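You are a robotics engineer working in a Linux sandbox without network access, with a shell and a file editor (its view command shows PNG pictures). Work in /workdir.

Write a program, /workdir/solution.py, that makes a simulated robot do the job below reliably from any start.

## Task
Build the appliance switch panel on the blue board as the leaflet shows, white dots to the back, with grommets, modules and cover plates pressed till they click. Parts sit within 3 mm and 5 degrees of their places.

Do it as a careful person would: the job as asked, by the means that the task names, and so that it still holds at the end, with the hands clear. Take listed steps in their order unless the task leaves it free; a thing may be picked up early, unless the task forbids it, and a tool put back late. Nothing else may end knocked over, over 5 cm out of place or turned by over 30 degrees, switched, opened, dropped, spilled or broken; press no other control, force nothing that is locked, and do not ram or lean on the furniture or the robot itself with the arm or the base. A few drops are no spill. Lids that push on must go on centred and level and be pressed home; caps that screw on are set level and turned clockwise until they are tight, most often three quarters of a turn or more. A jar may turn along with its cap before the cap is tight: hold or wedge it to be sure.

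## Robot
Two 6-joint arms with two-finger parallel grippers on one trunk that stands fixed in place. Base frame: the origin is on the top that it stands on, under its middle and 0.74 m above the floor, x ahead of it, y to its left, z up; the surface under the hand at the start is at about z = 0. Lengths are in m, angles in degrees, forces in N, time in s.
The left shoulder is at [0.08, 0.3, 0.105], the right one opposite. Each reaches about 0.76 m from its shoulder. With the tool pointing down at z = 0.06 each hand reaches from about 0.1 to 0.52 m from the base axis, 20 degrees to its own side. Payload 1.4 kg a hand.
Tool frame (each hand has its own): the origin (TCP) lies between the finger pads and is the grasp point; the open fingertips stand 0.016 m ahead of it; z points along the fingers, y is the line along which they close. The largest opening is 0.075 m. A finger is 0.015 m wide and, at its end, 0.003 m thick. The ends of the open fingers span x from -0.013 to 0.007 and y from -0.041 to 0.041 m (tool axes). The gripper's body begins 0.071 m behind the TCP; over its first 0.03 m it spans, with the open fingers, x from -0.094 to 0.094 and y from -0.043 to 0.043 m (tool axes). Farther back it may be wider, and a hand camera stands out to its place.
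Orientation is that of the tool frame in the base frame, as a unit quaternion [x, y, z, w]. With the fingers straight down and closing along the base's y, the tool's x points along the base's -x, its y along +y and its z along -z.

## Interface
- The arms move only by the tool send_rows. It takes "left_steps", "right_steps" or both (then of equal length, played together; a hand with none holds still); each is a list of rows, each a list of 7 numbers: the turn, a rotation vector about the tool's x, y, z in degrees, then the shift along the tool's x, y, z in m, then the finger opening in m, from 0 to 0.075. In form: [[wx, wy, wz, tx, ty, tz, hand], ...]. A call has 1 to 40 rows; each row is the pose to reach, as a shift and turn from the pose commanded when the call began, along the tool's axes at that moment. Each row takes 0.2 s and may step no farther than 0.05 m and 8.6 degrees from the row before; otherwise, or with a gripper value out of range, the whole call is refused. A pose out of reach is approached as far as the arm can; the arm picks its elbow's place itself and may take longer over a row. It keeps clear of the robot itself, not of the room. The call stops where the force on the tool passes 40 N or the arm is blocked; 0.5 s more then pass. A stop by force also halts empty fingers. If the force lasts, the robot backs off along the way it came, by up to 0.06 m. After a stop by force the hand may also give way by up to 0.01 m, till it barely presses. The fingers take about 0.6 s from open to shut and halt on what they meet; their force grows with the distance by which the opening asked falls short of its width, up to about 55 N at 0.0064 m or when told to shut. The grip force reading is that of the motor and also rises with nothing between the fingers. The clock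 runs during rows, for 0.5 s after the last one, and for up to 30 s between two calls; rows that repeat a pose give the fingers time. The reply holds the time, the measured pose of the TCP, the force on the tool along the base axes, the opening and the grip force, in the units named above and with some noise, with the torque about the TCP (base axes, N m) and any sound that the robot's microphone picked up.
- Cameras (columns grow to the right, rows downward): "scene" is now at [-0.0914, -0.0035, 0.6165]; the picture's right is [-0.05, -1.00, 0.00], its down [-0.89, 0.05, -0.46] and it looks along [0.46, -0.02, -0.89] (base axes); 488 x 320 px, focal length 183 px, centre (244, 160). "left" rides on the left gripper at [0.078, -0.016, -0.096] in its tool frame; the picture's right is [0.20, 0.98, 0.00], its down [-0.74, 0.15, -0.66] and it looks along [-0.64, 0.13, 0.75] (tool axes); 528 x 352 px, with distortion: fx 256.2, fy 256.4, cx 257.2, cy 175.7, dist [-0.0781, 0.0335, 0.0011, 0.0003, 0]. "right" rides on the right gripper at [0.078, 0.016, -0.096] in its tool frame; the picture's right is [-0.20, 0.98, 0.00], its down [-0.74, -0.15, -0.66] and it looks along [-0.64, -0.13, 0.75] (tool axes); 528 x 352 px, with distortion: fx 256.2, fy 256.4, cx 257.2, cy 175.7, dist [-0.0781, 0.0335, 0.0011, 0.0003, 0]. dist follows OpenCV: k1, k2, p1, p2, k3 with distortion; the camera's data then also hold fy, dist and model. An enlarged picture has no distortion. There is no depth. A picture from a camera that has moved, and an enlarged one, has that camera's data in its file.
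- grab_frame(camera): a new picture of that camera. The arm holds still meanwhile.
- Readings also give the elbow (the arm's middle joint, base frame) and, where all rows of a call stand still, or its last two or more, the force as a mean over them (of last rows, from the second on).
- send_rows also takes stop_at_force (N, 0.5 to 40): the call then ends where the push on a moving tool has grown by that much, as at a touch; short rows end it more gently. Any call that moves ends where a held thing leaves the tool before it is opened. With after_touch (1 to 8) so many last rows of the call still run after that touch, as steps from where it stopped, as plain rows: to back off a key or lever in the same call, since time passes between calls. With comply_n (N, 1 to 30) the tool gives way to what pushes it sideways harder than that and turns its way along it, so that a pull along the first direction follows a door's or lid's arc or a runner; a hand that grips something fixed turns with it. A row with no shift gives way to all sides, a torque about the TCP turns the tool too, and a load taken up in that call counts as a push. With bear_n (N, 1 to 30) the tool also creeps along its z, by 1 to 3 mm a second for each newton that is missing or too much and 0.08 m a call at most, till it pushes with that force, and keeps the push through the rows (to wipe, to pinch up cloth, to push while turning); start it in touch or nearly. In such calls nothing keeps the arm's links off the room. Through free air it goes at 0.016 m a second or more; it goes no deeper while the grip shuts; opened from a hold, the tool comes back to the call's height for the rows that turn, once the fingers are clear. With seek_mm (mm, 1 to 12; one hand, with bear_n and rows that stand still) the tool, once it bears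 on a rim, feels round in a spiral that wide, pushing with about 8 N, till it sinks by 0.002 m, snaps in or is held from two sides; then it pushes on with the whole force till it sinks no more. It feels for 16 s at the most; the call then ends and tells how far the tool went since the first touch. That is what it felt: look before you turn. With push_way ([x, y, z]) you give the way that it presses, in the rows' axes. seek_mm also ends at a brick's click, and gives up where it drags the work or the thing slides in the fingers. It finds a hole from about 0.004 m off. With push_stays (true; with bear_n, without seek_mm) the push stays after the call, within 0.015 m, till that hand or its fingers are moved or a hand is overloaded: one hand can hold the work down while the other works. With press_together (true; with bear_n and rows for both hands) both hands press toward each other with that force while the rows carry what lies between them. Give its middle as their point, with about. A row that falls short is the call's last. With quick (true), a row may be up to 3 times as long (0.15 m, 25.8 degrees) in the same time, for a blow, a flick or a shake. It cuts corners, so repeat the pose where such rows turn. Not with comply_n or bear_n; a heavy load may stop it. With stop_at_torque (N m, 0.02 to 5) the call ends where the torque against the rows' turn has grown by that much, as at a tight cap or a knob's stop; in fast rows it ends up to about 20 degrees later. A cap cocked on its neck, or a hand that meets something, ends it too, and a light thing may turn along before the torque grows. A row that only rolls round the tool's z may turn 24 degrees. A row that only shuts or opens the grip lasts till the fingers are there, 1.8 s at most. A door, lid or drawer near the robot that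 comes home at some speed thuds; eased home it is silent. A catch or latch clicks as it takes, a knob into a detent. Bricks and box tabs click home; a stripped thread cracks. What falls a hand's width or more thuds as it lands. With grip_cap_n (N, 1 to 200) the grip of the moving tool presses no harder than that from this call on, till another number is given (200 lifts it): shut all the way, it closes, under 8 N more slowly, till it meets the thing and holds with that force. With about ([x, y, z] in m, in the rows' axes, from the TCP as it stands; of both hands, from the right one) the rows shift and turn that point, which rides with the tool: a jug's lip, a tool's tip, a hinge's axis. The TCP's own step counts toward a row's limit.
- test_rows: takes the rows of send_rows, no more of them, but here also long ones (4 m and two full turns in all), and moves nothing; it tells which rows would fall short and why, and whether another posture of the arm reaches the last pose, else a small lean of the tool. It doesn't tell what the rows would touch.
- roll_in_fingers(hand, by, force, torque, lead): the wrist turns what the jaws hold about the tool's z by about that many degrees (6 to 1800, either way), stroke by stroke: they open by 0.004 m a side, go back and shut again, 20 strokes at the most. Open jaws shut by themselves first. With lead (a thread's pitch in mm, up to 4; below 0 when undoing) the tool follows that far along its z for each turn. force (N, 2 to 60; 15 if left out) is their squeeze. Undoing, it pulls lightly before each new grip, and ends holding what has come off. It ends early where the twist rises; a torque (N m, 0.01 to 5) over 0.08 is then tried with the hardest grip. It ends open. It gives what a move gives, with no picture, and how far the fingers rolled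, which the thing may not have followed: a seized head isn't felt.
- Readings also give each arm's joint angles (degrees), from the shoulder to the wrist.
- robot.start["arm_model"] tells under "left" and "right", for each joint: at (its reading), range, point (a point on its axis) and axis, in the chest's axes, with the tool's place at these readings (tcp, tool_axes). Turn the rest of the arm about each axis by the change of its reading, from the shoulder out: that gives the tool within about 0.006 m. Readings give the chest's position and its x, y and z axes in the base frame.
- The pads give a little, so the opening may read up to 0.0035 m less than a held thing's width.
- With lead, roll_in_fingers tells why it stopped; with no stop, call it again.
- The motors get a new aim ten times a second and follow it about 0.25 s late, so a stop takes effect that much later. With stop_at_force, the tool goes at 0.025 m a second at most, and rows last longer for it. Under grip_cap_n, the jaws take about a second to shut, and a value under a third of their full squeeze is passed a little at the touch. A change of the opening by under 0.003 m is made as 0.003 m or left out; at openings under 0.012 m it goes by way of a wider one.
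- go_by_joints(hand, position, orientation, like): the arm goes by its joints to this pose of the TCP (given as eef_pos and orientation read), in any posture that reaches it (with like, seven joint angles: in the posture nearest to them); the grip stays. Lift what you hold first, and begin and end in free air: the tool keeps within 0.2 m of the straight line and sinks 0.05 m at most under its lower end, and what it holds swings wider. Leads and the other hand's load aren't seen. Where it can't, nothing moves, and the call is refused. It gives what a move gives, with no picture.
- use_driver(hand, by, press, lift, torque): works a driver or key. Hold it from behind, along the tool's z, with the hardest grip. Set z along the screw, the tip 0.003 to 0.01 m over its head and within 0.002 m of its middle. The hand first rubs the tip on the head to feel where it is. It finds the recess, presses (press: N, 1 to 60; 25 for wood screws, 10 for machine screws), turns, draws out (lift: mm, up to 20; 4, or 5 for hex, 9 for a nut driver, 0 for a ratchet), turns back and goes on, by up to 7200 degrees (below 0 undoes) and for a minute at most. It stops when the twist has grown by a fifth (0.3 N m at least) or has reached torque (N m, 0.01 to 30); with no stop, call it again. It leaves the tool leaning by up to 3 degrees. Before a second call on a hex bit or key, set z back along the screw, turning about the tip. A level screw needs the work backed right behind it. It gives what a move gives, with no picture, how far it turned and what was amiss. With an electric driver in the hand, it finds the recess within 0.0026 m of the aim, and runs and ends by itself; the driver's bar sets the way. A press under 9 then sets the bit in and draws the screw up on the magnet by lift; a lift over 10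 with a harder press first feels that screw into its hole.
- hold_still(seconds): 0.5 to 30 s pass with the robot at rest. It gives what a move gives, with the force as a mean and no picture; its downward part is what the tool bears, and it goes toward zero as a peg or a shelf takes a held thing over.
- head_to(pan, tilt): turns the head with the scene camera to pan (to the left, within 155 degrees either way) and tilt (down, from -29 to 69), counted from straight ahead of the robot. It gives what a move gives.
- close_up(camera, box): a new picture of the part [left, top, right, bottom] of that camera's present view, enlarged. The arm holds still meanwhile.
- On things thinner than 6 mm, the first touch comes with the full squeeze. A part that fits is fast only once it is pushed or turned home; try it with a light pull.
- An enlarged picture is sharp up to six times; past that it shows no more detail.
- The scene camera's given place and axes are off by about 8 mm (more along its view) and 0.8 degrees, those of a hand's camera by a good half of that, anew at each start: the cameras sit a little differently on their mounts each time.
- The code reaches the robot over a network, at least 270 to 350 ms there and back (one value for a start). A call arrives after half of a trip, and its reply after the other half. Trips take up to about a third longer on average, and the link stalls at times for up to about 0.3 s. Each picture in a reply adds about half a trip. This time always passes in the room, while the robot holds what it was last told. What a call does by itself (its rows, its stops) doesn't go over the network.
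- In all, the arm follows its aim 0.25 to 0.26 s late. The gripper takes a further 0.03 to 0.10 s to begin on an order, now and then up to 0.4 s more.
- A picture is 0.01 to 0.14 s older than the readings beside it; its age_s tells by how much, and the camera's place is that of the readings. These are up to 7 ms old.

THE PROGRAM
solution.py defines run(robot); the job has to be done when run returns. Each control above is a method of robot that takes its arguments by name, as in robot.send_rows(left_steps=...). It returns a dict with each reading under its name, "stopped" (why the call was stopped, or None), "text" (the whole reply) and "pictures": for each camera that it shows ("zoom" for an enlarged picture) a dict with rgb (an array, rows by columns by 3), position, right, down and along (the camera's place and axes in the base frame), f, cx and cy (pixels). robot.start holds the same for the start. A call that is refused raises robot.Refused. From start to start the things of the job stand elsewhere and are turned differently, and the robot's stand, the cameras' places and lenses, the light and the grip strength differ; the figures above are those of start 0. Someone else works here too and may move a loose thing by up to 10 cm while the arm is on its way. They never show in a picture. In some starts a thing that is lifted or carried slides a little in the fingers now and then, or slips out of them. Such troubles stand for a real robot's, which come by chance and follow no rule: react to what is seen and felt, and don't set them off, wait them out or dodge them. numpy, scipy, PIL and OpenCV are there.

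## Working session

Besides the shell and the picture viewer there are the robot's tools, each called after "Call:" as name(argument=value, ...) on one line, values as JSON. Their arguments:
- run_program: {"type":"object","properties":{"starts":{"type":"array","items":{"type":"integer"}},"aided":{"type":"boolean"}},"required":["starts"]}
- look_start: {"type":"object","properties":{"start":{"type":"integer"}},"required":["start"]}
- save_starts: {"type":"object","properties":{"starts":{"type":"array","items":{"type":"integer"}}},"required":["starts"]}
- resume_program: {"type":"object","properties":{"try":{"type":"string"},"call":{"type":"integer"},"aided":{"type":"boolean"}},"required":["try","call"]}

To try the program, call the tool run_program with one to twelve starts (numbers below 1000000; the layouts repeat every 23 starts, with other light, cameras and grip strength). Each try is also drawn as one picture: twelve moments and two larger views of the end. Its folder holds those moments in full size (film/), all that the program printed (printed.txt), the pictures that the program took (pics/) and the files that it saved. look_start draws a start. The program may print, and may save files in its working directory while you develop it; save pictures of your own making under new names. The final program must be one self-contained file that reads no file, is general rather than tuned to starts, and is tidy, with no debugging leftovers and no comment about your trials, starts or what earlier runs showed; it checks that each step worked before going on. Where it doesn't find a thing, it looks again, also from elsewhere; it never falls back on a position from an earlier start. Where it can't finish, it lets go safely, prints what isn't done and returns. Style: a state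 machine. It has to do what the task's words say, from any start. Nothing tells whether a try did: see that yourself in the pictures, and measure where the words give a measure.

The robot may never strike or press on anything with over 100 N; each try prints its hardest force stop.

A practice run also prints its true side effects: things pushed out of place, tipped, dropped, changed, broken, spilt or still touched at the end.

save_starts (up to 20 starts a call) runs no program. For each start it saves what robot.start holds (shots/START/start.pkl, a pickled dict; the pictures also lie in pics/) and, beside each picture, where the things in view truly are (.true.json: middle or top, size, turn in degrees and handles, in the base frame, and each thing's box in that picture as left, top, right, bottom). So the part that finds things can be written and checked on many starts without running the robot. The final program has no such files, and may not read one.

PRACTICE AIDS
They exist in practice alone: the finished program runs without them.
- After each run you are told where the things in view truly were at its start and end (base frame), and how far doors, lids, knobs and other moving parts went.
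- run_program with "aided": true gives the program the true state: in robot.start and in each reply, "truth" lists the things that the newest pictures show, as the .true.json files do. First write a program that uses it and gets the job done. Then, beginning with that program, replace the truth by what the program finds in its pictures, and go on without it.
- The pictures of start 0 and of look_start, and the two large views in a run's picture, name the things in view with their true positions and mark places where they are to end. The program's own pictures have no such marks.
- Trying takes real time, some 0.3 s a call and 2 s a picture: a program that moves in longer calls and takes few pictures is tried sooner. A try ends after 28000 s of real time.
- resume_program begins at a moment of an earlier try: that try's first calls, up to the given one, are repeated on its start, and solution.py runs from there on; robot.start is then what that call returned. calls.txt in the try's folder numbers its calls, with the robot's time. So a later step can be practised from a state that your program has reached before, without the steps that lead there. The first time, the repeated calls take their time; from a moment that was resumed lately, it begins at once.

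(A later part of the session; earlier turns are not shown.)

```bash
cd /workdir; cat src/40_belief* src/50_arm*
```

```text
# ---------------------------------------------------------------- belief

class Belief:
    """A Kalman filter over all uncertain poses and arm errors."""

    def __init__(self):
        self.cov = np.zeros((0, 0))
        self.owners = []

    def add(self, deviations, correct):
        """Takes on new unknowns; correct(change) is called with each change of them."""
        slot = slice(len(self.cov), len(self.cov) + len(deviations))
        self.cov = np.pad(self.cov, (0, len(deviations)))
        self.owners.append((slot, correct))
        self.loosen(slot, deviations)
        return slot

    def loosen(self, slot, deviations):
        self.cov[slot, slot] += np.diag(deviations ** 2)

    def fade(self, slot, deviations, keep=0.0):
        """Forgets all but a share of what is known of these unknowns."""
        self.cov[slot, :] *= keep
        self.cov[:, slot] *= keep
        self.loosen(slot, deviations * np.sqrt(1 - keep ** 2))

    def update(self, slopes, surprise, noise):
        gain = self.cov @ slopes.T @ inv(slopes @ self.cov @ slopes.T + noise)
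        self.cov -= gain @ slopes @ self.cov
        self.cov = (self.cov + self.cov.T) / 2
        change = gain @ surprise
        for slot, correct in self.owners:
            correct(change[slot])


class Body:
    """Something at an uncertain offset from its parent; with no parent, from the base frame."""

    def __init__(self, belief, parent, offset, deviations):
        self.belief, self.parent, self.offset = belief, parent, offset
        self.slot = belief.add(deviations, self.correct)

    def correct(self, twist):
        self.offset = self.offset @ from_twist(twist)

    def attach(self, parent, offset, deviations):
        self.parent, self.offset = parent, offset
        self.belief.fade(self.slot, deviations)

    @property
    def pose(self):
        return self.offset if self.parent is None else self.parent.pose @ self.offset

    def slopes(self):
        """The twist of this body for a change in each of the filter's unknowns."""
        if self.parent is None:
            slopes = np.zeros((6, len(self.belief.cov)))
        else:
            slopes = adjoint(inv(self.offset)) @ self.parent.slopes()
        slopes[:, self.slot] += np.eye(6)
        return slopes

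    def seen_from(self, camera):
        """Its pose in the camera's axes, that pose's slopes and its covariance."""
        pose = inv(camera.pose) @ self.pose
        slopes = self.slopes() - adjoint(inv(pose)) @ camera.slopes()
        return pose, slopes, slopes @ self.belief.cov @ slopes.T

    def observe(self, camera, match):
        pose, slopes, _ = self.seen_from(camera)
        surprise = to_twist(inv(pose) @ match.pose) + match.twist
        self.belief.update(slopes, surprise, match.cov + np.diag(spread(0.15, 0.1, 0.1, 0.1) ** 2))
# ---------------------------------------------------------------- arm

JOINTS = [0, 1, 3, 4, 5, 6]
PLAY = 0.12 * DEG           # how far the first joint trails its reading
WOBBLE = spread(0.12, 0.12, 0.5, 0.5)
STIFFNESS = 1e3 * np.array([80, 88, 84, 15, 14, 12])        # of the joints, in N mm a radian
TOUCH = 6.0                 # the upright force, in N, that tells of a touch
WIDE_OPEN = 75.0
CLOSE_IN = 215.0            # within this distance of its foot or the head's post, the arm may meet the robot
LEAST_BEND = 30 * DEG       # of the elbow; straighter than this, the arm follows its aim badly
PICTURE = (528, 352)


class Setback(Exception):
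    """A step didn't work out; the job has to look and choose anew."""


class NoWay(Setback):
    """The arm has stayed where it was, as it has no free way to its goal."""


def camera_reading(picture):
    axes = Rotation.from_matrix(np.c_[picture['right'], picture['down'], picture['along']])
    return frame(axes.as_matrix(), 1e3 * np.asarray(picture['position']))


class Linkage:
    """An arm's kinematics as read, and as they truly are with the errors learnt so far."""

    def __init__(self, start, side, belief):
        model, chest = start['arm_model'][side], np.array(start['chest position'])
        self.zero = np.radians(model['at'])[JOINTS]
        self.limits = np.radians(model['range'])[JOINTS]
        self.limits[2, 0] = LEAST_BEND
        self.axes = np.array(model['axis'])[JOINTS]
        self.axes /= norm(self.axes, axis=1, keepdims=True)
        self.points = 1e3 * (np.array(model['point'])[JOINTS] + chest)
        self.base = self.points[0] * (1, 1, 0)
        self.home = frame(Rotation.from_matrix(np.transpose(model['tool_axes'])).as_matrix(), 1e3 * (model['tcp'] + chest))
        self.errors = np.zeros((4, 6))      # joint offsets, sag for each mm of lever, base twist, tool twist
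        deviations = np.r_[[1.5 * DEG] * 6, [0.003 * DEG] * 6, spread(0.7, 0.3, 4, 4), spread(0.7, 0.7, 2, 2)]
        self.belief, self.slot = belief, belief.add(deviations, self.correct)
        self.joints = self.zero
        self.play = np.zeros(6)

    def correct(self, change):
        self.errors += change.reshape(4, 6)

    def as_read(self, joints):
        """The tool's pose, and its twist for a turn of each joint."""
        pose, axes, points = np.eye(4), [], []
        for axis, point, angle in zip(self.axes, self.points, joints - self.zero):
            axes.append(pose[:3, :3] @ axis)
            points.append(apply(pose, point))
            turned = rotation(axis * angle)
            pose = pose @ frame(turned, point - turned @ point)
        pose = pose @ self.home
        return pose, np.c_[axes @ pose[:3, :3], np.cross(axes, pose[:3, 3] - points) @ pose[:3, :3]].T

    def levers(self, joints):
        """The lever of the hand's weight about each joint."""
        pose, slopes = self.as_read(joints)
        return -pose[2, :3] @ (slopes[3:] + np.cross(slopes[:3].T, (0, 0, -100)).T)

    def truly(self, joints):
        offsets, sag, base, tool = self.errors
        pose, slopes = self.as_read(joints + offsets + sag * self.levers(joints))
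        return shift(*self.base) @ from_twist(base) @ shift(*-self.base) @ pose @ from_twist(tool), slopes

    @property
    def pose(self):
        return self.truly(self.joints - self.play)[0]

    def slopes(self):
        pose, by_joint = self.truly(self.joints)
        slopes = np.zeros((6, len(self.belief.cov)))
        by_base = adjoint(inv(pose) @ shift(*self.base))
        slopes[:, self.slot] = np.c_[by_joint, by_joint * self.levers(self.joints), by_base, np.eye(6)]
        return slopes

    def read(self, pose, near):
        """The joint readings that go with this reading of the tool; failing those, the ones given as near."""
        joints = self.invert(self.as_read, pose, near)
        return near if joints is None else joints

    @staticmethod
    def invert(model, goal, joints):
        for _ in range(16):
            pose, slopes = model(joints)
            error = to_twist(inv(pose) @ goal)
            if np.abs(error * (100, 100, 100, 1, 1, 1)).max() < 0.01:
                return joints
            step = np.linalg.lstsq(slopes, error, rcond=None)[0]
            joints = joints + step * min(1, 0.5 / np.abs(step).max())
        return None

    def solve(self, goal, margin=3):
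        """The joint readings that put the tool at this pose, or None if it is out of reach."""
        x, y, _ = self.outward(goal)
        bearing = np.arctan2(y, x) / DEG
        roll = (bearing - heading(goal)) % 360 - 180
        mirror = np.sign(self.axes[0, 2])
        joints = self.invert(self.truly, goal, np.radians([mirror * bearing, 15, 90, 60, 90, mirror * roll]))
        if joints is not None and (np.abs(joints - self.limits.mean(1)) < np.ptp(self.limits, axis=1) / 2 - margin * DEG).all():
            return joints
        return None

    def outward(self, pose):
        """The level vector from the arm's foot to this pose."""
        return (pose[:3, 3] - self.base) * (1, 1, 0)

    def lifted(self, pose, rise):
        """The pose raised; close in, it also draws away from the arm's foot, the more so if the fingers point there."""
        distance = norm(self.outward(pose))
        way = self.outward(pose) / distance
        away = max(np.interp(rise, (0, 32, 160), (0, 8, 136)), -rise * pose[:3, 2] @ way)
        return shift(*way * np.clip(CLOSE_IN - distance, 0, away)) @ raised(pose, rise)

    def solve_leaning(self, goal, pivot=TIPS):
        """As solve, with the fingers leaning outward, about a point of the tool, as far as the reach demands."""
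        axis = np.cross(self.outward(goal), (0, 0, 1))
        pivot = apply(goal, pivot)
        for lean in (0, 1, 2, 3, 4, 6, 8, 10, 13, 16, 20, 25, 30, 36, 43):
            joints = self.solve(shift(*pivot) @ frame(rotation(axis / norm(axis) * lean * DEG)) @ shift(*-pivot) @ goal)
            if joints is not None:
                return joints
        return None


class Arm:
    """One arm with its gripper and camera."""

    def __init__(self, robot, side, belief):
        self.robot, self.side, self.belief = robot, side, belief
        self.linkage = Linkage(robot.start, side, belief)
        self.hand = Body(belief, self.linkage, np.eye(4), WOBBLE)
        self.reply = robot.start
        self.aim = self.reading
        self.linkage.joints = self.linkage.read(self.aim, self.linkage.zero)
        picture = robot.start['pictures'][side]
        self.camera = Body(belief, self.hand, inv(self.aim) @ camera_reading(picture), spread(0.6, 0.6, 5, 5))
        self.lens = View(picture)
        self.asked = WIDE_OPEN
        self.calibrated = False
        self.sounds = []

    @property
    def reading(self):
        axes = Rotation.from_quat(self.reply[self.side + '_orientation']).as_matrix()
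        return frame(axes, 1e3 * np.array(self.reply[self.side + '_eef_pos']))

    @property
    def opening(self):
        return 1e3 * self.reply[self.side + '_opening']

    @property
    def touching(self):
        return abs(self.reply[self.side + '_contact_force'][2]) > TOUCH

    @property
    def joints(self):
        return self.linkage.joints

    def note(self, reply):
        """Takes in the reply to a move."""
        self.reply, linkage = reply, self.linkage
        self.sounds += re.findall(r'snap|click|pop', str(reply.get('heard')))
        joints = linkage.read(self.reading, np.radians(reply[self.side + '_joint angles'])[JOINTS])
        moved = joints - linkage.joints
        linkage.joints = joints
        linkage.play[0] = np.clip(linkage.play[0] + moved[0], -PLAY, PLAY)
        keep = np.exp(-np.abs(moved).max() / (6 * DEG))
        self.hand.offset = from_twist(keep * to_twist(self.hand.offset))
        self.belief.fade(self.hand.slot, WOBBLE, keep)

    def rows(self, poses):
        rows, turned = [], np.zeros(3)
        for pose in poses:
            twist = to_twist(inv(self.aim) @ pose)
            way = twist[:3] / DEG
            turned = min(way, way - 360 * way / (norm(way) + 1e-9), key=lambda choice: norm(choice - turned))
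            rows.append(np.r_[turned, twist[3:] / 1e3, min(self.asked, WIDE_OPEN) / 1e3].tolist())
        return {self.side + '_steps': rows}

    def allows(self, path):
        """Whether the arm, with its fingers as they are now, keeps clear of itself at all these joint readings."""
        poses = [self.linkage.as_read(joints)[0] for joints in path]
        way_there = [self.linkage.as_read(joints)[0] for joints in np.linspace(self.joints, path[0], 8)[1:-1]]
        text = self.robot.test_rows(**self.rows(way_there + poses))['text']
        last_short = re.search(r'fall short: row [\d, ]*?(\d+) \(', text)
        return last_short is None or int(last_short[1]) <= len(way_there)

    def send(self, poses):
        """Runs through these poses, as read. True if nothing stopped it."""
        for first in range(0, len(poses), 40):
            batch = poses[first:first + 40]
            self.note(self.robot.send_rows(**self.rows(batch)))
            if self.reply['stopped'] or 'out of reach' in self.reply['text']:
                self.aim = self.reading
                return False
            self.aim = batch[-1]
        return True

    @property
    def lead(self):
        """How far the joints' command is ahead of them."""
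        return self.linkage.read(self.aim, self.joints) - self.joints

    def command(self, path, pace):
        """Commands these joint angles one after the other, by at most pace mm a row."""
        limits = self.linkage.limits + (0.5 * DEG, -0.5 * DEG)
        poses = []
        for start, end in itertools.pairwise([self.joints + self.lead, *np.clip(path, *limits.T)]):
            for count in itertools.count(1):
                leg = [self.linkage.as_read(joints)[0] for joints in np.linspace(start, end, count + 1)]
                if all((np.array(apart(*pair)) < (pace, 8)).all() for pair in itertools.pairwise(leg)):
                    break
            poses += leg[1:]
        return self.send(poses)

    def travel(self, path, pace=35.0):
        """Goes through these joint readings, in free air."""
        if path and not self.command(np.array(path) + self.linkage.play, pace):
            raise Setback(f'the arm was stopped on its way ({self.reply["stopped"]})')

    def push(self, force=0.0, point=np.zeros(3)):
        """Stays where it is and pushes straight down on a point; with no force, it lets up."""
        pose, slopes = self.linkage.truly(self.joints)
        down = -force * pose[2, :3]
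        torques = slopes.T @ np.r_[np.cross(apply(inv(pose), point), down), down]
        return self.command([self.joints + torques / STIFFNESS] * 3, pace=4)

    def move(self, goal, pace=6.0):
        """Takes the hand straight to a pose nearby; the command keeps its lead over the arm."""
        start, ahead = self.hand.pose, inv(self.hand.offset)
        twist = to_twist(inv(start) @ goal)
        count = max(int(max(norm(twist[3:]) / pace, norm(twist[:3]) / (4 * DEG))) + 1, 3)
        path = [self.joints]
        for share in np.arange(1, count + 1) / count:
            path.append(self.linkage.invert(self.linkage.truly, start @ from_twist(share * twist) @ ahead, path[-1]))
            if path[-1] is None:
                raise Setback('the hand cannot reach its place')
        return self.command(np.array(path[1:]) + self.lead + self.linkage.play, pace)

    def reach(self, goal, limits, pace=6.0):
        """Moves till the joints' friction leaves the hand within these limits. False if it meets something."""
        for _ in range(7):
            if within(off(self.hand.pose, goal), limits):
                break
            if not self.move(goal, pace) or self.touching and not within(off(self.hand.pose, goal), limits):
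                return False
        return True

    def attainable(self, goal):
        """This pose of the hand, leaning as far as the reach demands."""
        joints = self.linkage.solve_leaning(goal @ inv(self.hand.offset))
        if joints is None:
            raise Setback('the hand cannot reach its place')
        return self.linkage.truly(joints)[0] @ self.hand.offset

    def grip(self, opening):
        self.asked = opening
        if not self.send([self.aim] * 5):
            self.send([self.aim] * 5)

    def snap(self, points=None):
        """A picture, enlarged to show these points if any are given."""
        size = np.array(PICTURE)
        middle, zoom = size / 2, 1
        if points is not None:
            pixels = np.clip(self.lens.project(apply(inv(self.camera.pose), points)), 0, size)
            zoom = np.clip((size / (np.ptp(pixels, axis=0) + 24)).min(), 1, 4)
            middle = np.clip((pixels.min(0) + pixels.max(0)) / 2, size / zoom / 2, size - size / zoom / 2)
        box = np.rint(np.r_[middle - size / zoom / 2, middle + size / zoom / 2]).astype(int).tolist()
        return View(self.robot.close_up(camera=self.side, box=box)['pictures']['zoom'])

    def calibrate(self):
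        """Finds where the camera sits on the hand, from the open fingers in its picture."""
        self.grip(WIDE_OPEN)
        fingers = hand_shape(round(self.opening, 1))
        view = self.snap(apply(self.hand.pose, fingers.edges.reshape(-1, 3)))
        for _ in range(2):
            pose, _, cov = self.hand.seen_from(self.camera)
            match = view.match(fingers, pose, cov, [])
            self.calibrated = match.support > 0.6
            if self.calibrated:
                self.hand.observe(self.camera, match)
        self.grip(0)
```

```bash
cd /workdir; cat src/60_world*
```

```text
# ---------------------------------------------------------------- world

AREA = np.array([[50.0, -640.0], [600.0, 280.0]])       # the part of the table that is searched
ON_TABLE = spread(0.2, 20, 40, 0.3)
ANYHOW = spread(20, 20, 40, 40)
NUDGED, SLID = spread(0, 6, 5, 0), spread(7, 4, 4, 4)
JOLTED = spread(0.5, 0.5, 1.5, 1.5)         # how far the hand may have moved unknown to its joints


class Thing(Body):
    """The board or a part. It rides on the table, the hand or the board."""

    def __init__(self, belief, kind, colour):
        super().__init__(belief, None, np.eye(4), np.zeros(6))
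        self.kind, self.colour = kind, colour
        self.seen = False       # it has a pose, if only an old one
        self.found = False      # it was there at the last look
        self.fallen = False     # it may lie any way up, or on other things

    def __str__(self):
        return f'{self.colour} {self.kind.name}'

    @property
    def corners(self):
        return apply(self.pose, self.kind.shape.corners)

    @property
    def middle(self):
        return apply(self.pose, self.kind.shape.middle)

    @property
    def placed(self):
        """Whether its pose is known, and that of the thing it rides on."""
        return self.found and (not isinstance(self.parent, Thing) or self.parent.placed)

    @property
    def slack(self):
        """How far it may have moved since the last look."""
        return NUDGED if self.parent is None and not self.fallen else SLID

    def put_down(self, deviations):
        """Takes it as standing on the table, under where it is."""
        self.attach(None, shift(*self.middle[:2]) @ turn(z=heading(self.pose)), deviations)

    def lose(self):
        """Takes it as fallen somewhere near."""
        self.put_down(ON_TABLE)
        self.found, self.fallen = False, True


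class World:
    """Finds the things with the arm's camera and keeps track of them."""

    def __init__(self, belief, arm):
        self.belief, self.arm = belief, arm
        self.board = Thing(belief, BOARD, 'slate')
        self.stand = Thing(belief, STAND, 'white')
        self.things = [self.board, self.stand] + [Thing(belief, step.kind, step.colour) for step in LEAFLET]

    def scene(self, but=None):
        """All that may hide a thing from the camera."""
        back = inv(self.arm.camera.pose)
        things = [(thing.kind.shape, back @ thing.pose) for thing in self.things
                  if thing.placed and thing is not but and (but is None or thing.parent is not but)]
        return [(hand_shape(round(self.arm.opening)), inv(self.arm.camera.offset)), *things]

    def built(self, thing):
        """A thing's shape with the parts that ride on it."""
        shape = Shape().add(thing.kind.shape, np.eye(4))
        for part in self.things:
            if part.found and part.parent is thing:
                shape.add(part.kind.shape, part.offset)
        return shape

    def fit(self, view, thing, slack=np.zeros(6)):
        pose, _, cov = thing.seen_from(self.arm.camera)
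        return view.match(self.built(thing), pose, cov + np.diag(slack ** 2), self.scene(thing))

    def track(self, view, thing, slack):
        """Corrects a thing's pose from a picture. False if it isn't within the slack of where it was."""
        match, wider = self.fit(view, thing), self.fit(view, thing, slack + JOLTED)
        moved = wider.support > match.support + 0.05
        if max(match.support, wider.support * moved) < thing.kind.to_keep:
            return False
        if moved:
            self.belief.loosen(thing.slot, slack)
            self.belief.loosen(self.arm.hand.slot, JOLTED)
        thing.observe(self.arm.camera, wider if moved else match)
        return True

    def look(self, thing):
        return self.track(self.arm.snap(thing.corners), thing, thing.slack)

    def confirm(self, view, thing):
        """As track; if that fails it takes a second, wider picture, and then gives the thing up as lost."""
        thing.found = self.track(view, thing, thing.slack) or self.track(self.arm.snap(), thing, 2 * thing.slack)
        if not thing.found:
            raise Setback(f'the {thing} is not where it was')

    def review(self, view):
        """Checks that the loose things in this picture are still where they were."""
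        for thing in self.things:
            if thing.found and thing.parent is None and not thing.fallen:
                match = self.fit(view, thing)
                if thing is self.stand:
                    thing.found = match.share < 0.25 or match.support > STAND.to_keep
                elif match.share > 0.8 and match.support < 0.6:
                    thing.found = self.look(thing)
                elif match.share > 0.5 and match.support > 0.6:
                    thing.observe(self.arm.camera, match)

    def discover(self):
        """Looks for the missing things from where the arm stands."""
        view = self.arm.snap()
        self.review(view)
        for kind in KINDS:
            for pose in self.candidates(view, kind) if self.missing(kind) else ():
                if self.missing(kind) and not self.taken(kind, pose):
                    self.identify(kind, pose)
            if self.board.found and not self.stand.found:
                self.find_stand(view)

    def find_stand(self, view):
        """Looks for the leaflet behind the board, so that the hand can keep off it."""
        back, cov = inv(self.arm.camera.pose), np.diag(spread(0.5, 4, 14, 2) ** 2)
        x, y = self.board.pose[:2, 3]
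        seeds = [shift(x + ahead, y + aside) @ turn(z=-90) for ahead in range(140, 320, 25) for aside in range(-160, 121, 28)]
        matches = [view.match(STAND.shape, back @ seed, cov, self.scene()) for seed in seeds]
        match = max(matches, key=lambda match: match.support * (match.share > 0.23))
        if match.support > STAND.to_find and match.share > 0.23:
            self.adopt(self.stand, match)

    def adopt(self, thing, match):
        """Takes a match for a thing that stands on the table."""
        thing.parent, thing.offset = None, self.arm.camera.pose @ match.pose
        thing.put_down(ON_TABLE)
        thing.observe(self.arm.camera, match._replace(cov=match.cov + np.diag(spread(1, 0.3, 2, 2) ** 2) * (thing is self.stand)))
        thing.seen = thing.found = True

    def reclaim(self, part, lead):
        """Takes a lead for how a fallen part lies; it is no longer fallen if it stands on the table and shows its face."""
        camera = self.arm.camera
        part.attach(None, lead.pose, ANYHOW)
        part.observe(camera, lead.match._replace(cov=lead.match.cov + np.diag(spread(2, 2, 2, 2) ** 2)))
        part.fallen = np.abs(part.corners - part.kind.shape.corners)[:, 2].max() > 6
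        if not part.fallen:
            self.identify(part.kind, inv(camera.pose) @ shift(*part.middle[:2]) @ turn(z=heading(part.pose) % 180 - 180))
        part.fallen = not part.found
        part.seen = part.found = True

    def missing(self, kind=None):
        """The things that should stand somewhere on the table."""
        return [thing for thing in self.things if not (thing.found or thing.fallen) and (kind is None or thing.kind is kind)]

    def taken(self, kind, pose):
        """Whether something known already explains what the camera shows there."""
        eye = self.arm.camera.pose[:3, 3]
        top = apply(self.arm.camera.pose @ pose, np.array([0, 0, kind.top]))
        for thing in self.things:
            if thing.found and thing.parent is None and thing is not self.stand:
                ray = apply(inv(thing.pose), np.linspace(top, top + 0.1 * (eye - top), 8))
                if (np.abs(ray[:, :2]) < thing.kind.shape.extent + 5).all(1).any():
                    return True
        return False

    def candidates(self, view, kind):
        """The poses at which this picture may show a missing thing of this kind, the likeliest first."""
        scene, missing = self.scene(), self.missing(kind)
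        slides = (0, -PITCH, PITCH) if kind is YOKE else (0,)       # a yoke's windows look alike
        matches = [view.match(self.built(missing[0]), pose @ shift(x), spotting_cov(kind, pose), scene)
                   for pose in view.spot(self.arm.camera.pose, kind, AREA)
                   if not self.taken(kind, pose) and view.tint(kind, pose, scene) in [thing.colour for thing in missing]
                   for x in slides]
        matches = [match for match in matches if match.support > kind.to_find - 0.13 and match.share > 0.5]
        return [match.pose for match in sorted(matches, key=lambda match: -match.support)]

    def identify(self, kind, pose):
        """Takes a closer look at what may be a missing thing."""
        arm, scene, cov = self.arm, self.scene(), spotting_cov(kind, pose)
        shape = self.built(self.missing(kind)[0])
        view = arm.snap(apply(arm.camera.pose @ pose, 1.2 * shape.corners))
        match = view.match(shape, pose, cov, scene)
        if kind is SWITCH:
            whiteness = [view.colour(apply(match.pose @ turn(z=yaw), DOT)).min() for yaw in (0, 180)]
            if max(whiteness) < 1.25 * min(whiteness):
                return
            match = view.match(shape, match.pose @ turn(z=180 * np.argmax(whiteness)), cov / 4, scene)
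        colour, place = view.tint(kind, match.pose, scene), arm.camera.pose @ match.pose
        things = [thing for thing in self.missing(kind) if thing.colour == colour]
        plain = not kind.shape.small or view.plain(apply(match.pose, kind.patch))
        if things and plain and match.support > kind.to_find and match.share > (0.5 if kind is BOARD else 0.75):
            self.adopt(min(things, key=lambda thing: apart(thing.pose, place)[0]), match)


def spotting_cov(kind, pose):
    """How far a thing may be from where the camera has spotted it: most of all along the line of sight."""
    cov, eye = np.diag(spread(2.5, 4, 1.5 if kind.shape.small else 4, 1.5) ** 2), inv(pose)[:3, 3]
    cov[3:, 3:] += np.outer(eye, eye) * 0.03 ** 2
    return cov
```

```bash
cd /workdir; cat src/70_planner*
```

```text
# ---------------------------------------------------------------- planner

# hold: the tool's pose in the part's axes; width: of the part there; opening: of the fingers before and after.
Grip = namedtuple('Grip', 'hold width opening')
# goal: the part's pose on the board, or on the table if it is only put down for a better hold.
Plan = namedtuple('Plan', 'grip goal on_board')
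HOVER = 22.0            # how high over its hold the hand takes its last look
LEANS = (0, 6, 12, 18, 24, 30, 36, -10, -20, -30, -37, -44, -50)
STEEPEST = 62           # the most that the hand leans to take a fallen part
MARGINS = ((3, 12), (1.2, 7), (0.2, 4))     # the room round the hand, and how much wider than the part it opens
IN_VIEW = np.array([-25, 0, 150])       # a point of the tool that its camera sees well past the fingers


def hold(kind, side, lean, along=0.0):
    """The tool's pose in a part's axes. At side 0 the camera is on its right; the hand leans that way."""
    tips = shift(along, 0, kind.grip + 6 * abs(np.sin(lean * DEG)))
    return tips @ turn(z=side) @ turn(x=180) @ turn(y=-lean) @ shift(z=-FINGERTIP)


def holds(kind, easy=False):
    """The ways to hold a standing part, with its width between the fingers, the best first; the easy ones are upright."""
    sides = range(0, 360, 15) if kind is GROMMET else (0, 180, 270, 90) if kind.shape.small else (0, 180)
    ways = itertools.product(sides, LEANS[:2] if easy else LEANS, (0,) if easy or kind.shape.small else (0, 25, 50))
    ways = sorted(ways, key=lambda way: abs(way[1]) + 0.6 * way[2] + 20 * (way[0] % 180 == 90))
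    found = [(hold(kind, side, lean, along), kind.waist[0 if side % 180 == 90 else 1]) for side, lean, along in ways]
    if kind.bar and not easy:
        ways = itertools.product(LEANS, (90, 270), (-1, 1))
        found += [(hold(kind, side, lean, end * (kind.waist[0] - kind.bar) / 2), kind.bar) for lean, side, end in ways]
    return found


def handles(kind):
    """The boxes by which a part can be held any way up: for each its pose, with y from finger to finger, and its size."""
    x, y, z = *2 * kind.shape.extent, kind.top
    if kind.shape.small:
        yaws = range(30, 180, 30) if kind is GROMMET else (90,)
        boxes = [(turn(), (x, y, z)), (turn(x=90), (x, z, y))] + [(turn(z=yaw), (y, x, z)) for yaw in yaws]
    else:
        boxes = [(shift(along), (40, y, z)) for along in (0, -45, 45)]
        boxes += [(shift(end * (x - COVER_WALL) / 2) @ turn(z=90), (y, COVER_WALL, z)) for end in (-1, 1) if kind is COVER]
    return [(raised(pose, z / 2), np.array(size)) for pose, size in boxes]


def odd_holds(kind, pose):
    """As holds, for a part that lies at this pose. The best need little lean to take it and to right it, and bite deep."""
    ways = [(lean_of(grasp) / 2 - 10, grasp, width) for grasp, width in holds(kind)]
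    for (box, size), side, angle in itertools.product(handles(kind), (0, 180), range(0, 360, 15)):
        axes = turn(y=angle) @ turn(z=side)
        depth = 0.5 / np.abs(axes[:3, 2] / size).max()      # of the box's middle, along the fingers
        ways += [(cost, box @ axes @ shift(z=bite - depth - FINGERTIP), size[1])
                 for cost, bite in ((0, min(depth + 4, 20)), (12, 10), (30, 5))]
    left_over = 90 * (tilt(pose) > 125)         # what lies on its head is first turned on its side
    ways.sort(key=lambda way: way[0] + max(lean_of(pose @ way[1]), lean_of(way[1]) - left_over))
    return [(grasp, width) for _, grasp, width in ways if lean_of(pose @ grasp) < STEEPEST]


def attitudes(shape, grasp):
    """The poses in which a part held so can meet the table: upright, or on a corner with neither finger over the other."""
    for up in [np.array([0, 0, 1])] + [-(grasp @ turn(y=lean))[:3, 2] for lean in range(-75, 76, 15)]:
        corner = shape.corners[np.argmin(shape.corners @ up)]
        yield shift(*corner[:2]) @ inv(facing(up)) @ shift(*-corner)


def lean_of(tool):
    return 180 - tilt(tool)


def outline(shape, z):
    """Points all round a shape, at this height."""
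    corners = rectangle(*2 * shape.extent, z)
    return np.concatenate([np.linspace(corners[i - 1], corners[i], 10) for i in range(4)])


def backed(tool, distance):
    return tool @ shift(z=-distance)


def rotated(choices, count):
    """The choices, with so many of the first moved to the end."""
    choices = iter(choices)
    first = list(itertools.islice(choices, count))
    return itertools.chain(choices, first)


class Planner:
    """Chooses holds and routes that the arm can reach and that keep clear of things.

    For each way that was blocked, it passes over some of the best places to put a part down.
    """

    def __init__(self, arm, world, blocks=0):
        self.arm, self.world, self.blocks = arm, world, blocks

    def obstacles(self, but=None):
        """For each thing in the way its shape, the inverse of its pose and the berth to give it."""
        fixed = [(POST, np.eye(4), 0), (ARM_FOOT, shift(*-self.arm.linkage.base), 0)]
        return fixed + [(thing.kind.shape, inv(thing.pose), 10 * (thing.kind is STAND))
                        for thing in self.world.things if thing.seen and thing is not but]

    @staticmethod
    def clearance(pose, spheres, obstacles, floor=-3):
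        points, radii = apply(pose, spheres[:, :3]), spheres[:, 3]
        gap = (points[:, 2] - radii).min() - floor
        for shape, back, berth in obstacles:
            local = apply(back, points)
            near = np.abs(local[:, :2]).max(1) - radii < shape.extent.max() + berth + 20
            if near.any():
                gap = min(gap, (shape.distance(local[near]) - radii[near]).min() - berth)
        return gap

    def reaches(self, tool, before, opening, obstacles, room):
        """Whether the hand can come straight to this pose from the one before, with this much room."""
        if any(self.arm.linkage.solve(pose, margin=4) is None for pose in (before, tool)):
            return False
        spheres = hand_spheres(opening, self.arm.camera.offset)
        way = (tool + share * (before - tool) for share in np.linspace(0, 1.5, 6))
        clear = all(self.clearance(pose, spheres, obstacles) > room for pose in way)
        return clear and self.spares_itself(tool, before, opening, min(2 + 4 * room, 7))

    def spares_itself(self, tool, before, opening, margin):
        """Whether the arm can get down to these poses and up again, even if they turn out that much closer in."""
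        linkage = self.arm.linkage
        way = min(linkage.outward(tool), tool[:3, 3] * (1, 1, 0), key=norm)
        if norm(way) > CLOSE_IN:
            return True
        tool, before = (shift(*-margin * way / norm(way)) @ pose for pose in (tool, before))
        poses = [linkage.lifted(before, rise) for rise in (96, 64, 32, 16, 0)] + [linkage.lifted(tool, rise) for rise in (0, 16, 32)]
        path = [linkage.solve_leaning(pose) for pose in poses]
        if any(joints is None for joints in path):
            return False
        self.try_opening(opening)
        return self.arm.allows(path)

    def try_opening(self, opening):
        """Sets the fingers to this opening, if they are empty and have room."""
        arm = self.arm
        if abs(arm.asked - opening) > 2 and not any(thing.parent is arm.hand for thing in self.world.things):
            if self.clearance(arm.hand.pose, hand_spheres(opening, arm.camera.offset), self.obstacles()) > 3:
                arm.grip(opening)

    def takes(self, ways, pose, obstacles, margins=MARGINS):
        """The grips, of these ways to hold it, with which a part can be taken from this pose."""
        for (room, spare), (grasp, width) in itertools.product(margins, ways):
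            if self.reaches(pose @ grasp, backed(pose @ grasp, HOVER), width + spare, obstacles, room):
                yield Grip(grasp, width, width + spare)

    def grips(self, part):
        """The grips with which a part can be taken from where it is."""
        kind, pose, obstacles = part.kind, part.pose, self.obstacles(part)
        if part.fallen:
            return self.takes(odd_holds(kind, pose), pose, obstacles + [(kind.shape, inv(pose), -2)])
        return self.takes(holds(kind), pose, obstacles)

    def fitting(self, kind, grips, seat, obstacles):
        """A plan that puts a part home with one of these grips, or None."""
        seats = [seat @ turn(z=yaw) for yaw in range(0, 360, 30)] if kind is GROMMET else [seat]
        for grip in grips:
            if grip.width in kind.waist and lean_of(grip.hold) < 21 and apply(grip.hold, TIPS)[2] < kind.grip + 4:
                for goal in sorted(seats, key=lambda goal: abs(heading(goal @ grip.hold))):
                    tool = self.world.board.pose @ goal @ grip.hold
                    if self.reaches(tool, raised(tool, kind.entry - kind.seat + 6), grip.width + 3, obstacles, 0.2):
                        return Plan(grip, goal, True)
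        return None

    def free_places(self, part, obstacles, yaws=(-90, -65, -115), room=12):
        """Poses on the table with room round them, the nearest first."""
        rim = np.insert(outline(part.kind.shape, 15), 3, 0, axis=1)
        spots = [part.pose[:2, 3]] + [np.array([x, y]) for x in range(180, 470, 30) for y in range(-480, 130, 30)]
        for x, y in sorted(spots, key=lambda spot: norm(spot - part.pose[:2, 3])):
            for yaw in yaws:
                pose = shift(x, y) @ turn(z=yaw)
                if norm(self.arm.linkage.outward(pose)) > CLOSE_IN and self.clearance(pose, rim, obstacles, floor=-np.inf) > room:
                    yield pose

    def resting(self, grips, places, obstacles):
        """A plan that puts a part down at one of these places with one of these grips, or None.

        Where the part is left on its side, the hand also has to get at it leaning the other way.
        """
        for grip, pose in itertools.product(grips, places):
            tool = pose @ grip.hold
            ways = [(tool, raised(tool, 16)), (tool, backed(tool, HOVER))]
            if tilt(pose) > 30:
                facing_it = shift(*apply(tool, TIPS)) @ turn(z=180) @ frame(tool[:3, :3]) @ shift(*-TIPS)
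                ways.append((facing_it, backed(facing_it, HOVER)))
            if all(self.reaches(*way, grip.opening, obstacles, 1.2) for way in ways):
                return Plan(grip, pose, False)
        return None

    def righting(self, part, grips, fitter):
        """A plan that puts a part down as nearly upright as can be, well within the fitter's reach, or None."""
        def awkward(place):
            return abs(norm(fitter.arm.linkage.outward(place)) - 300) // 40 + 3 * (norm(place[:2, 3]) < CLOSE_IN + 30)

        obstacles, camera = self.obstacles(part), self.arm.camera.offset
        ways = [(tilt(pose) + 2 * rank, grip, pose) for rank, grip in enumerate(itertools.islice(grips, 16))
                for pose in attitudes(part.kind.shape, grip.hold)
                if self.clearance(pose @ grip.hold, hand_spheres(grip.opening, camera), []) > 1.2]
        places = self.free_places(part, obstacles, sorted(range(-240, 91, 30), key=lambda yaw: abs(yaw + 90)), room=20)
        places = list(rotated(sorted(places, key=awkward)[:400], 50 * self.blocks))
        plans = (self.resting([grip], (place @ pose for place in places), obstacles)
                 for _, grip, pose in sorted(ways, key=lambda way: way[0]))
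        return next(filter(None, plans), None)

    def plan(self, part, grips, seat, fitter):
        """Puts a part home with one of these grips, or else down where the fitter's planner finds it easy."""
        if part.fallen:
            return self.righting(part, grips, fitter)
        kind, obstacles = part.kind, self.obstacles(part)
        grips, spare = itertools.tee(grips)
        plan = self.fitting(kind, grips, seat, obstacles) if self.arm is fitter.arm and part.found else None
        grips = list(itertools.islice(spare, 8)) if plan is None else []
        if grips:
            easy = holds(kind, easy=True)
            places = (pose for pose in self.free_places(part, obstacles)
                      if fitter.fitting(kind, fitter.takes(easy, pose, obstacles, MARGINS[:1]), seat, obstacles))
            plan = self.resting(grips, rotated(itertools.islice(places, 30), 5 * self.blocks), obstacles)
        return plan

    def vantages(self, point):
        """Joint readings from which the camera has a close view of a point, each from another side."""
        linkage, place = self.arm.linkage, shift(*point)
        x, y, _ = linkage.outward(place)
        poses = [place @ turn(z=np.arctan2(y, x) / DEG + side) @ turn(x=180) @ shift(*-IN_VIEW) for side in (90, 270, 180, 135, 225)]
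        return [joints for joints in (linkage.solve_leaning(pose, IN_VIEW) for pose in poses) if joints is not None]

    def rising(self, joints, upright):
        """Joint readings that lead up from these: straight up, if that is asked for, and on by the shoulder."""
        linkage = self.arm.linkage
        pose = linkage.truly(joints)[0]
        straight = (linkage.solve_leaning(linkage.lifted(pose, rise)) for rise in range(16, 161, 16) if upright)
        leg = [joints, *itertools.takewhile(lambda higher: higher is not None, straight)]
        return leg + [leg[-1] - (0, back, 0, 0, 0, 0) for back in np.radians([5, 10, 15, 20]) if leg[-1][1] - back > -35 * DEG]

    def route(self, goal, opening, load):
        """The joint readings that lead up, and those that lead across and down to this pose of the hand or these readings."""
        arm, obstacles = self.arm, self.obstacles(load)
        spheres = hand_spheres(max(arm.opening, opening), arm.camera.offset)
        if load is not None:
            rim = apply(load.offset, np.r_[outline(load.kind.shape, 0), outline(load.kind.shape, load.kind.top)])
            spheres = np.r_[spheres, np.c_[rim, np.zeros(len(rim))]]

        def free(path, room):
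            scattered = np.array(path)[np.argsort(np.arange(-1, len(path) - 1) * 0.618 % 1)]
            return all(self.clearance(arm.linkage.truly(joints)[0], spheres, obstacles, floor=30) > room for joints in scattered)

        def ways():
            for rolled, room in itertools.product((0.5, 1, 0), (14, 3)):        # the share of the wrist's roll done by half way
                heights = itertools.product(*([i for i, joints in enumerate(leg) if free([joints], room)] for leg in (ups, downs)))
                for i, j in sorted(heights, key=norm):
                    midway = ups[i] + (downs[j] - ups[i]) * np.r_[[0.5 if rolled == 0.5 else 1 - rolled] * 5, rolled]
                    across = np.r_[steps(ups[i], midway), steps(midway, downs[j])]
                    if free(across, room):
                        yield across, ups[1:i + 1], [midway, *downs[j::-1]]

        end = goal if goal.ndim == 1 else arm.linkage.solve_leaning(goal)
        ups, downs = self.rising(arm.joints, True), [] if end is None else self.rising(end, goal.ndim > 1)
        for across, up, onward in itertools.islice(ways(), 40):
            if arm.allows(across[::len(across) // 30 + 1]):
                return up, onward
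        raise NoWay('there is no free way')


def steps(start, end):
    return np.linspace(start, end, int(np.abs(end - start).max() / (2.5 * DEG)) + 2)
```

```bash
cd /workdir; cat src/80_job*
```

```text
# ---------------------------------------------------------------- job

# Joint readings, in degrees, from which the hand camera looks down on the table.
LOOKOUTS = np.radians([(-10, -25, 110, 70, 50, 90), (-45, 5, 85, 85, 50, 90), (-55, -20, 110, 85, 50, 90),
                       (10, -20, 110, 85, 50, 90), (30, 20, 65, 80, 50, 90), (35, 5, 85, 80, 50, 90),
                       (-15, 5, 80, 78, 60, 90), (-80, -10, 100, 85, 50, 90),
                       (-15, -5, 95, 80, 130, -90), (55, -20, 110, 85, 130, -90)])
PARKED = np.radians((-50, -30, 110, 75, 90, 0))
TRIES = 30              # for each step of the leaflet
PRESSES = (6, 10, 14, 18, 22, 26, 30, 34, 37, 42, 48)       # N
DITHER = ((0, 0), (0, 0.7), (0, -0.7), (0.7, 0), (-0.7, 0))     # of the aim, after a part has jammed
IN_HAND, SEATED = spread(1.5, 2, 1.2, 1), spread(0.4, 0.7, 0.6, 0.4)
ROUGH, FINE, LINED_UP = spread(1.5, 1.5, 1.5, 4), spread(1, 1, 1, 0.8), spread(0.6, 0.6, 0.6, 1.8)
AS_PLANNED, HOME = spread(3, 4, 3, 1.8), spread(3.5, 3.5, 2.2, 1.8)


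class State(Enum):
    PREPARE = auto()
    SEARCH = auto()
    CHOOSE = auto()
    HUNT = auto()
    SWAP = auto()
    APPROACH = auto()
    GRASP = auto()
    CARRY = auto()
    SET_DOWN = auto()
    ALIGN = auto()
    INSERT = auto()
    PRESS = auto()
    RELEASE = auto()
    CHECK = auto()
    RECOVER = auto()
    GIVE_UP = auto()
    LET_GO = auto()
    FINISH = auto()
    END = auto()


# All other states go on to RECOVER.
AFTER_SETBACK = {State.GIVE_UP: State.LET_GO, State.LET_GO: State.FINISH, State.FINISH: State.END}


class Job:
    """The state machine. Each state is a method that gives the next state or raises a Setback.

    The right arm, the fitter, builds the panel; the left one hands on what is out of its reach.
    """

    def __init__(self, robot):
        self.robot, self.belief = robot, Belief()
        self.fitter, self.helper = (Arm(robot, side, self.belief) for side in ('right', 'left'))
        self.world = World(self.belief, self.fitter)
        self.board = self.world.board
        self.fitted = []        # the parts of the steps that are done
        self.part = self.plan = None
        self.tries = self.misses = self.jams = self.blocks = 0

    def run(self, state=State.PREPARE):
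        while state is not State.END:
            try:
                state = getattr(self, state.name.lower())()
            except (Setback, self.robot.Refused) as setback:
                print(f'{state.name}: {setback}')
                self.count(state, setback)
                state = AFTER_SETBACK.get(state, State.RECOVER)
        for step in LEAFLET[len(self.fitted):]:
            print(f'Not done: the {step.colour} {step.kind.name} in the {"back" if step.y == BACK else "front"} box.')

    def count(self, state, setback):
        """Counts a setback, so that the next try differs. A part that is missed twice may have fallen."""
        self.blocks += isinstance(setback, NoWay)
        self.jams += state in (State.INSERT, State.PRESS)
        if state in (State.APPROACH, State.GRASP):
            self.misses += 1
            if self.misses % 2 == 0 and self.load is None:
                self.part.lose()

    # What the states share.

    @property
    def arm(self):
        return self.world.arm

    @property
    def other_arm(self):
        return self.helper if self.arm is self.fitter else self.fitter

    @property
    def planner(self):
        return Planner(self.arm, self.world, self.blocks)

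    @property
    def step(self):
        return LEAFLET[len(self.fitted)]

    @property
    def load(self):
        """The part in hand, if any."""
        return self.part if self.part is not None and self.part.parent is self.arm.hand else None

    @property
    def present_grip(self):
        return self.plan.grip._replace(hold=inv(self.part.offset))

    @property
    def held_as_planned(self):
        return within(off(self.present_grip.hold, self.plan.grip.hold), AS_PLANNED)

    @property
    def clicked(self):
        return self.arm.sounds[-1:] in (['snap'], ['click'])

    @property
    def host(self):
        """What the part of this step fits into, and that thing's own seat on the board."""
        step = self.step
        for done, part in reversed(list(zip(LEAFLET, self.fitted))):
            if done.y == step.y and done.kind is step.kind.host and (done.kind is YOKE or done.x == step.x):
                return part, seat_of(done)
        return self.board, np.eye(4)

    @property
    def target(self):
        """Where the part in hand is to end."""
        host, seat = self.host
        return host.pose @ inv(seat) @ self.plan.goal if self.plan.on_board else self.plan.goal

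    def hand_at(self, height):
        """The hand's pose that holds the part this high over its target."""
        place = raised(self.target, height) @ shift(*DITHER[self.jams % len(DITHER)])
        return self.arm.attainable(place @ inv(self.part.offset))

    def go(self, goal, opening=0.0):
        """Takes the hand up, across and down; the fingers go to this opening once they are up."""
        arm, pace = self.arm, 35 if self.load is None else 20
        up, onward = self.planner.route(goal, opening, self.load)
        arm.travel(up, pace)
        arm.asked = opening
        arm.travel(onward, pace)

    def withdraw(self, goal):
        """Draws the hand off to this pose. False if it is held back each time."""
        goal = self.arm.attainable(goal)
        return any(self.arm.reach(goal, ROUGH) for _ in range(3))

    def lookouts(self, points):
        """The lookouts, those first that face these points."""
        def aside(lookout):
            back = inv(self.arm.linkage.truly(lookout)[0] @ self.arm.camera.offset)
            rays = [apply(back, point) for point in points]
            return min((-ray[2] / norm(ray) for ray in rays), default=0)
        return sorted(LOOKOUTS + np.radians([4, 3, -2, -2, 0, 6]) * np.sin(2 * self.tries), key=aside)

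    def survey(self, lookout):
        self.go(lookout)
        if self.load is None and not self.arm.calibrated:
            self.arm.calibrate()
        self.world.discover()

    def sightings(self, poses):
        """The leads to the fallen part from one new place after another; those that face the first pose come first."""
        points = [apply(pose, self.part.kind.shape.middle) for pose in poses[:1]]
        stops = [stop for point in points for stop in self.planner.vantages(point)] + self.lookouts(points)
        for stop in stops:
            if np.abs(stop - self.arm.joints).max() > 20 * DEG:
                with suppress(NoWay):
                    self.go(stop)
                    yield Hunt(self.world, self.part).best(poses)

    def watch(self):
        """Looks at the part and at its place, and gives its twist from there."""
        part, world, host = self.part, self.world, self.host[0]
        around = apply(self.target, rectangle(*2 * part.kind.shape.extent + 40, part.kind.entry - part.kind.seat))
        view = self.arm.snap(np.r_[part.corners, around])
        world.confirm(view, self.board)
        if host is not self.board:
            world.track(view, host, SEATED)
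        world.confirm(view, part)
        return off(part.pose, self.target)

    # The states.

    def prepare(self):
        for arm, posture in ((self.helper, PARKED), (self.fitter, LOOKOUTS[0])):
            arm.travel([np.r_[arm.joints[0], posture[1:]], posture])
        return State.SEARCH

    def search(self):
        """Looks from one place after another till nothing is missing; with a part in hand, only for the board."""
        wanted = self.world.missing(None if self.load is None else BOARD)
        for lookout in self.lookouts([thing.middle for thing in wanted if thing.seen]):
            if all(thing.found for thing in wanted):
                break
            with suppress(NoWay):
                self.survey(lookout)
        return State.CHOOSE

    def choose(self):
        """Picks the part for the next step, the arm, the grip and where to take it."""
        if len(self.fitted) == len(LEAFLET):
            return State.FINISH
        self.tries += 1
        if self.tries > TRIES:
            return State.GIVE_UP
        if not self.board.found:
            raise Setback('the board is not to be found')
        step, fitter = self.step, Planner(self.fitter, self.world)
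        if self.load is not None:
            grips = [self.present_grip]
            plan = self.planner.plan(self.part, grips, seat_of(step), fitter) or self.planner.righting(self.part, grips, fitter)
            if plan is None:
                raise Setback(f'there is no place for the {self.part}')
            self.plan = plan
            return State.CARRY
        parts = [thing for thing in self.world.things
                 if thing not in self.fitted and thing.kind is step.kind and thing.colour == step.colour]
        parts = [part for part in parts if part.fallen or part.parent is self.board] or parts
        for arm in (self.arm, self.other_arm):
            planner = Planner(arm, self.world, self.blocks)
            for part in sorted(parts, key=lambda part: norm(part.pose[:3, 3] - arm.linkage.base)):
                plan = part.found and planner.plan(part, rotated(planner.grips(part), self.misses), seat_of(step), fitter)
                if plan:
                    self.part, self.plan = part, plan
                    return State.APPROACH if arm is self.arm else State.SWAP
        self.part = min(parts, key=lambda part: part.found)
        return State.HUNT

    def hunt(self):
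        """Looks for a part that may have fallen, near by and then all round, till two views agree on how it lies."""
        part = self.part
        part.lose()
        for least in (CLEAR, FAINT):
            for first in self.sightings([part.pose] if part.seen else []):
                if first and first[0].score > least:
                    for second in itertools.islice(self.sightings([lead.pose for lead in first]), 2):
                        pairs = [pair for pair in itertools.product(first, second) if agree(part.kind.shape, *pair)]
                        if pairs:
                            self.world.reclaim(part, max(pairs, key=lambda pair: pair[0].score + pair[1].score)[1])
                            return State.SEARCH
        part.fallen = False
        self.tries += TRIES // 4
        raise Setback(f'the {part} is not to be found')

    def swap(self):
        """Parks one arm and brings out the other."""
        self.go(PARKED)
        self.world.arm = self.other_arm
        self.survey(self.lookouts([self.part.middle])[0])
        return State.SEARCH

    def approach(self):
        """Brings the open fingers round the part, looking at it on the way."""
        arm, part, grip = self.arm, self.part, self.plan.grip
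        planned = part.pose
        self.go(arm.linkage.lifted(backed(planned @ grip.hold, HOVER), 20), grip.opening)
        for distance, limits in ((HOVER, ROUGH), (0, FINE), (0, FINE)):
            self.world.confirm(arm.snap(part.corners), part)
            if not within(off(part.pose, planned), spread(8, 8, 10, 10)):
                return State.CHOOSE
            goal = backed(part.pose @ grip.hold, distance)
            if not arm.reach(goal, limits) and not within(off(arm.hand.pose, goal), 3.5 * limits):
                raise Setback(f'the fingers meet something at the {part}')
        return State.GRASP

    def grasp(self):
        """Shuts the fingers, lifts the part a little and sees how it is held."""
        arm, part, grip = self.arm, self.part, self.plan.grip
        arm.grip(0)
        if not -5 - 4 * part.fallen < arm.opening - grip.width < 7:
            arm.grip(grip.opening)
            raise Setback(f'the fingers have missed the {part}')
        offset = inv(arm.hand.pose) @ part.pose
        part.attach(arm.hand, shift(y=inv(grip.hold)[1, 3] - offset[1, 3]) @ offset, IN_HAND)
        if not arm.reach(arm.attainable(arm.linkage.lifted(arm.hand.pose, 10)), ROUGH):
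            raise Setback(f'the {part} does not come up')
        self.world.confirm(arm.snap(part.corners), part)
        return State.CARRY if self.held_as_planned else State.CHOOSE

    def carry(self):
        kind = self.part.kind
        self.go(self.hand_at(kind.hover - kind.seat if self.plan.on_board else 15))
        return State.ALIGN if self.plan.on_board else State.SET_DOWN

    def set_down(self):
        """Lowers the part on to the table and lets go of it."""
        arm, part = self.arm, self.part
        part.found = self.world.look(part)
        for height in np.arange(-1, max(off(part.pose, self.target)[5] - 5, 7), 7)[::-1]:
            if not arm.reach(self.hand_at(height), LINED_UP, pace=3):
                break
        arm.push()
        arm.grip(self.plan.grip.opening)
        if part.fallen or tilt(part.pose) > 10:
            part.lose()
        else:
            part.put_down(spread(0.2, 3, 2, 0.3))
        self.withdraw(backed(arm.hand.pose, HOVER))
        return State.SEARCH if arm is self.fitter else State.SWAP

    def align(self):
        """Lines the part up, by sight, just over where it starts to fit."""
        kind = self.part.kind
        entry = kind.entry - kind.seat
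        self.belief.loosen(self.board.slot, spread(0.05, 0.3, 0.7, 0.1))
        self.belief.loosen(self.part.slot, IN_HAND / 4)
        self.arm.sounds.clear()
        self.watch()
        for height, limits in ((entry + 12, ROUGH), (entry + 4, LINED_UP)):
            for _ in range(3):
                if not self.held_as_planned:
                    return State.CHOOSE
                if not self.arm.reach(self.hand_at(height), limits, pace=4):
                    raise Setback(f'the {self.part} does not get over its place')
                self.watch()
                if within(off(self.arm.hand.pose, self.hand_at(height)), 1.4 * limits):
                    break
        return State.INSERT

    def insert(self):
        """Lowers the part into its place till it rests there."""
        kind = self.part.kind
        entry = kind.entry - kind.seat
        for height in np.linspace(entry - 3, 0.5, int(entry / 8) + 2):
            if not self.arm.reach(self.hand_at(height), spread(1.2, 1.2, 0.7, 2), pace=2):
                break
        self.arm.push(3, self.part.pose[:3, 3])
        if not within(self.watch(), spread(5, 5, 2.5, 4.5)):
            raise Setback(f'the {self.part} has jammed')
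        return State.PRESS

    def press(self):
        """Presses the part home: lightly, or harder and harder if it has to click."""
        point, clicks = self.part.pose[:3, 3], self.part.kind.clicks
        for force in PRESSES if clicks else PRESSES[:1]:
            if self.clicked or not self.arm.push(force, point):
                break
        self.arm.push(4, point)
        if clicks and not self.clicked:
            raise Setback(f'the {self.part} does not click')
        return State.RELEASE

    def release(self):
        """Lets go of the part in its place and draws the fingers off it."""
        arm, part = self.arm, self.part
        arm.grip(max(arm.opening + 1, self.plan.grip.width) + 4)
        part.attach(self.board, inv(self.board.pose) @ self.target, SEATED)
        self.belief.loosen(arm.hand.slot, JOLTED)
        self.withdraw(raised(arm.hand.pose, max(BOX_RIM - part.kind.seat, 0) + 14))
        return State.CHECK

    def check(self):
        """A part is home if its click has held, or else if it is seen there. If not, it is taken again."""
        part = self.part
        if self.clicked if part.kind.clicks else within(self.watch(), HOME):
            self.fitted.append(part)
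            self.tries = self.misses = self.jams = self.blocks = 0
        else:
            print(f'CHECK: the {part} is not home')
        return State.CHOOSE

    def recover(self):
        """Lets up and finds out whether the part is still in hand."""
        self.tries += 1
        if self.load is not None and self.arm.opening < 0.6 * self.plan.grip.width - 2:
            print(f'RECOVER: the {self.part} has slipped out')
            self.part.lose()
        if self.tries > TRIES:
            return State.GIVE_UP
        self.arm.push()
        return State.SWAP if self.arm is self.helper and self.load is None else State.SEARCH

    def give_up(self):
        """Takes what is in hand to a free place, if it can."""
        plan = self.load and self.planner.righting(self.part, [self.present_grip], self.planner)
        if plan:
            self.plan = plan
            self.carry()
        return State.LET_GO

    def let_go(self):
        """Puts what is in hand straight down."""
        if self.load is not None:
            self.plan = Plan(self.present_grip, raised(self.part.pose, -self.part.corners[:, 2].min()), False)
            self.set_down()
        return State.FINISH

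    def finish(self):
        self.go(PARKED)
        return State.END


def seat_of(step):
    return shift(step.x, step.y, step.kind.seat)


def run(robot):
    Job(robot).run()
```

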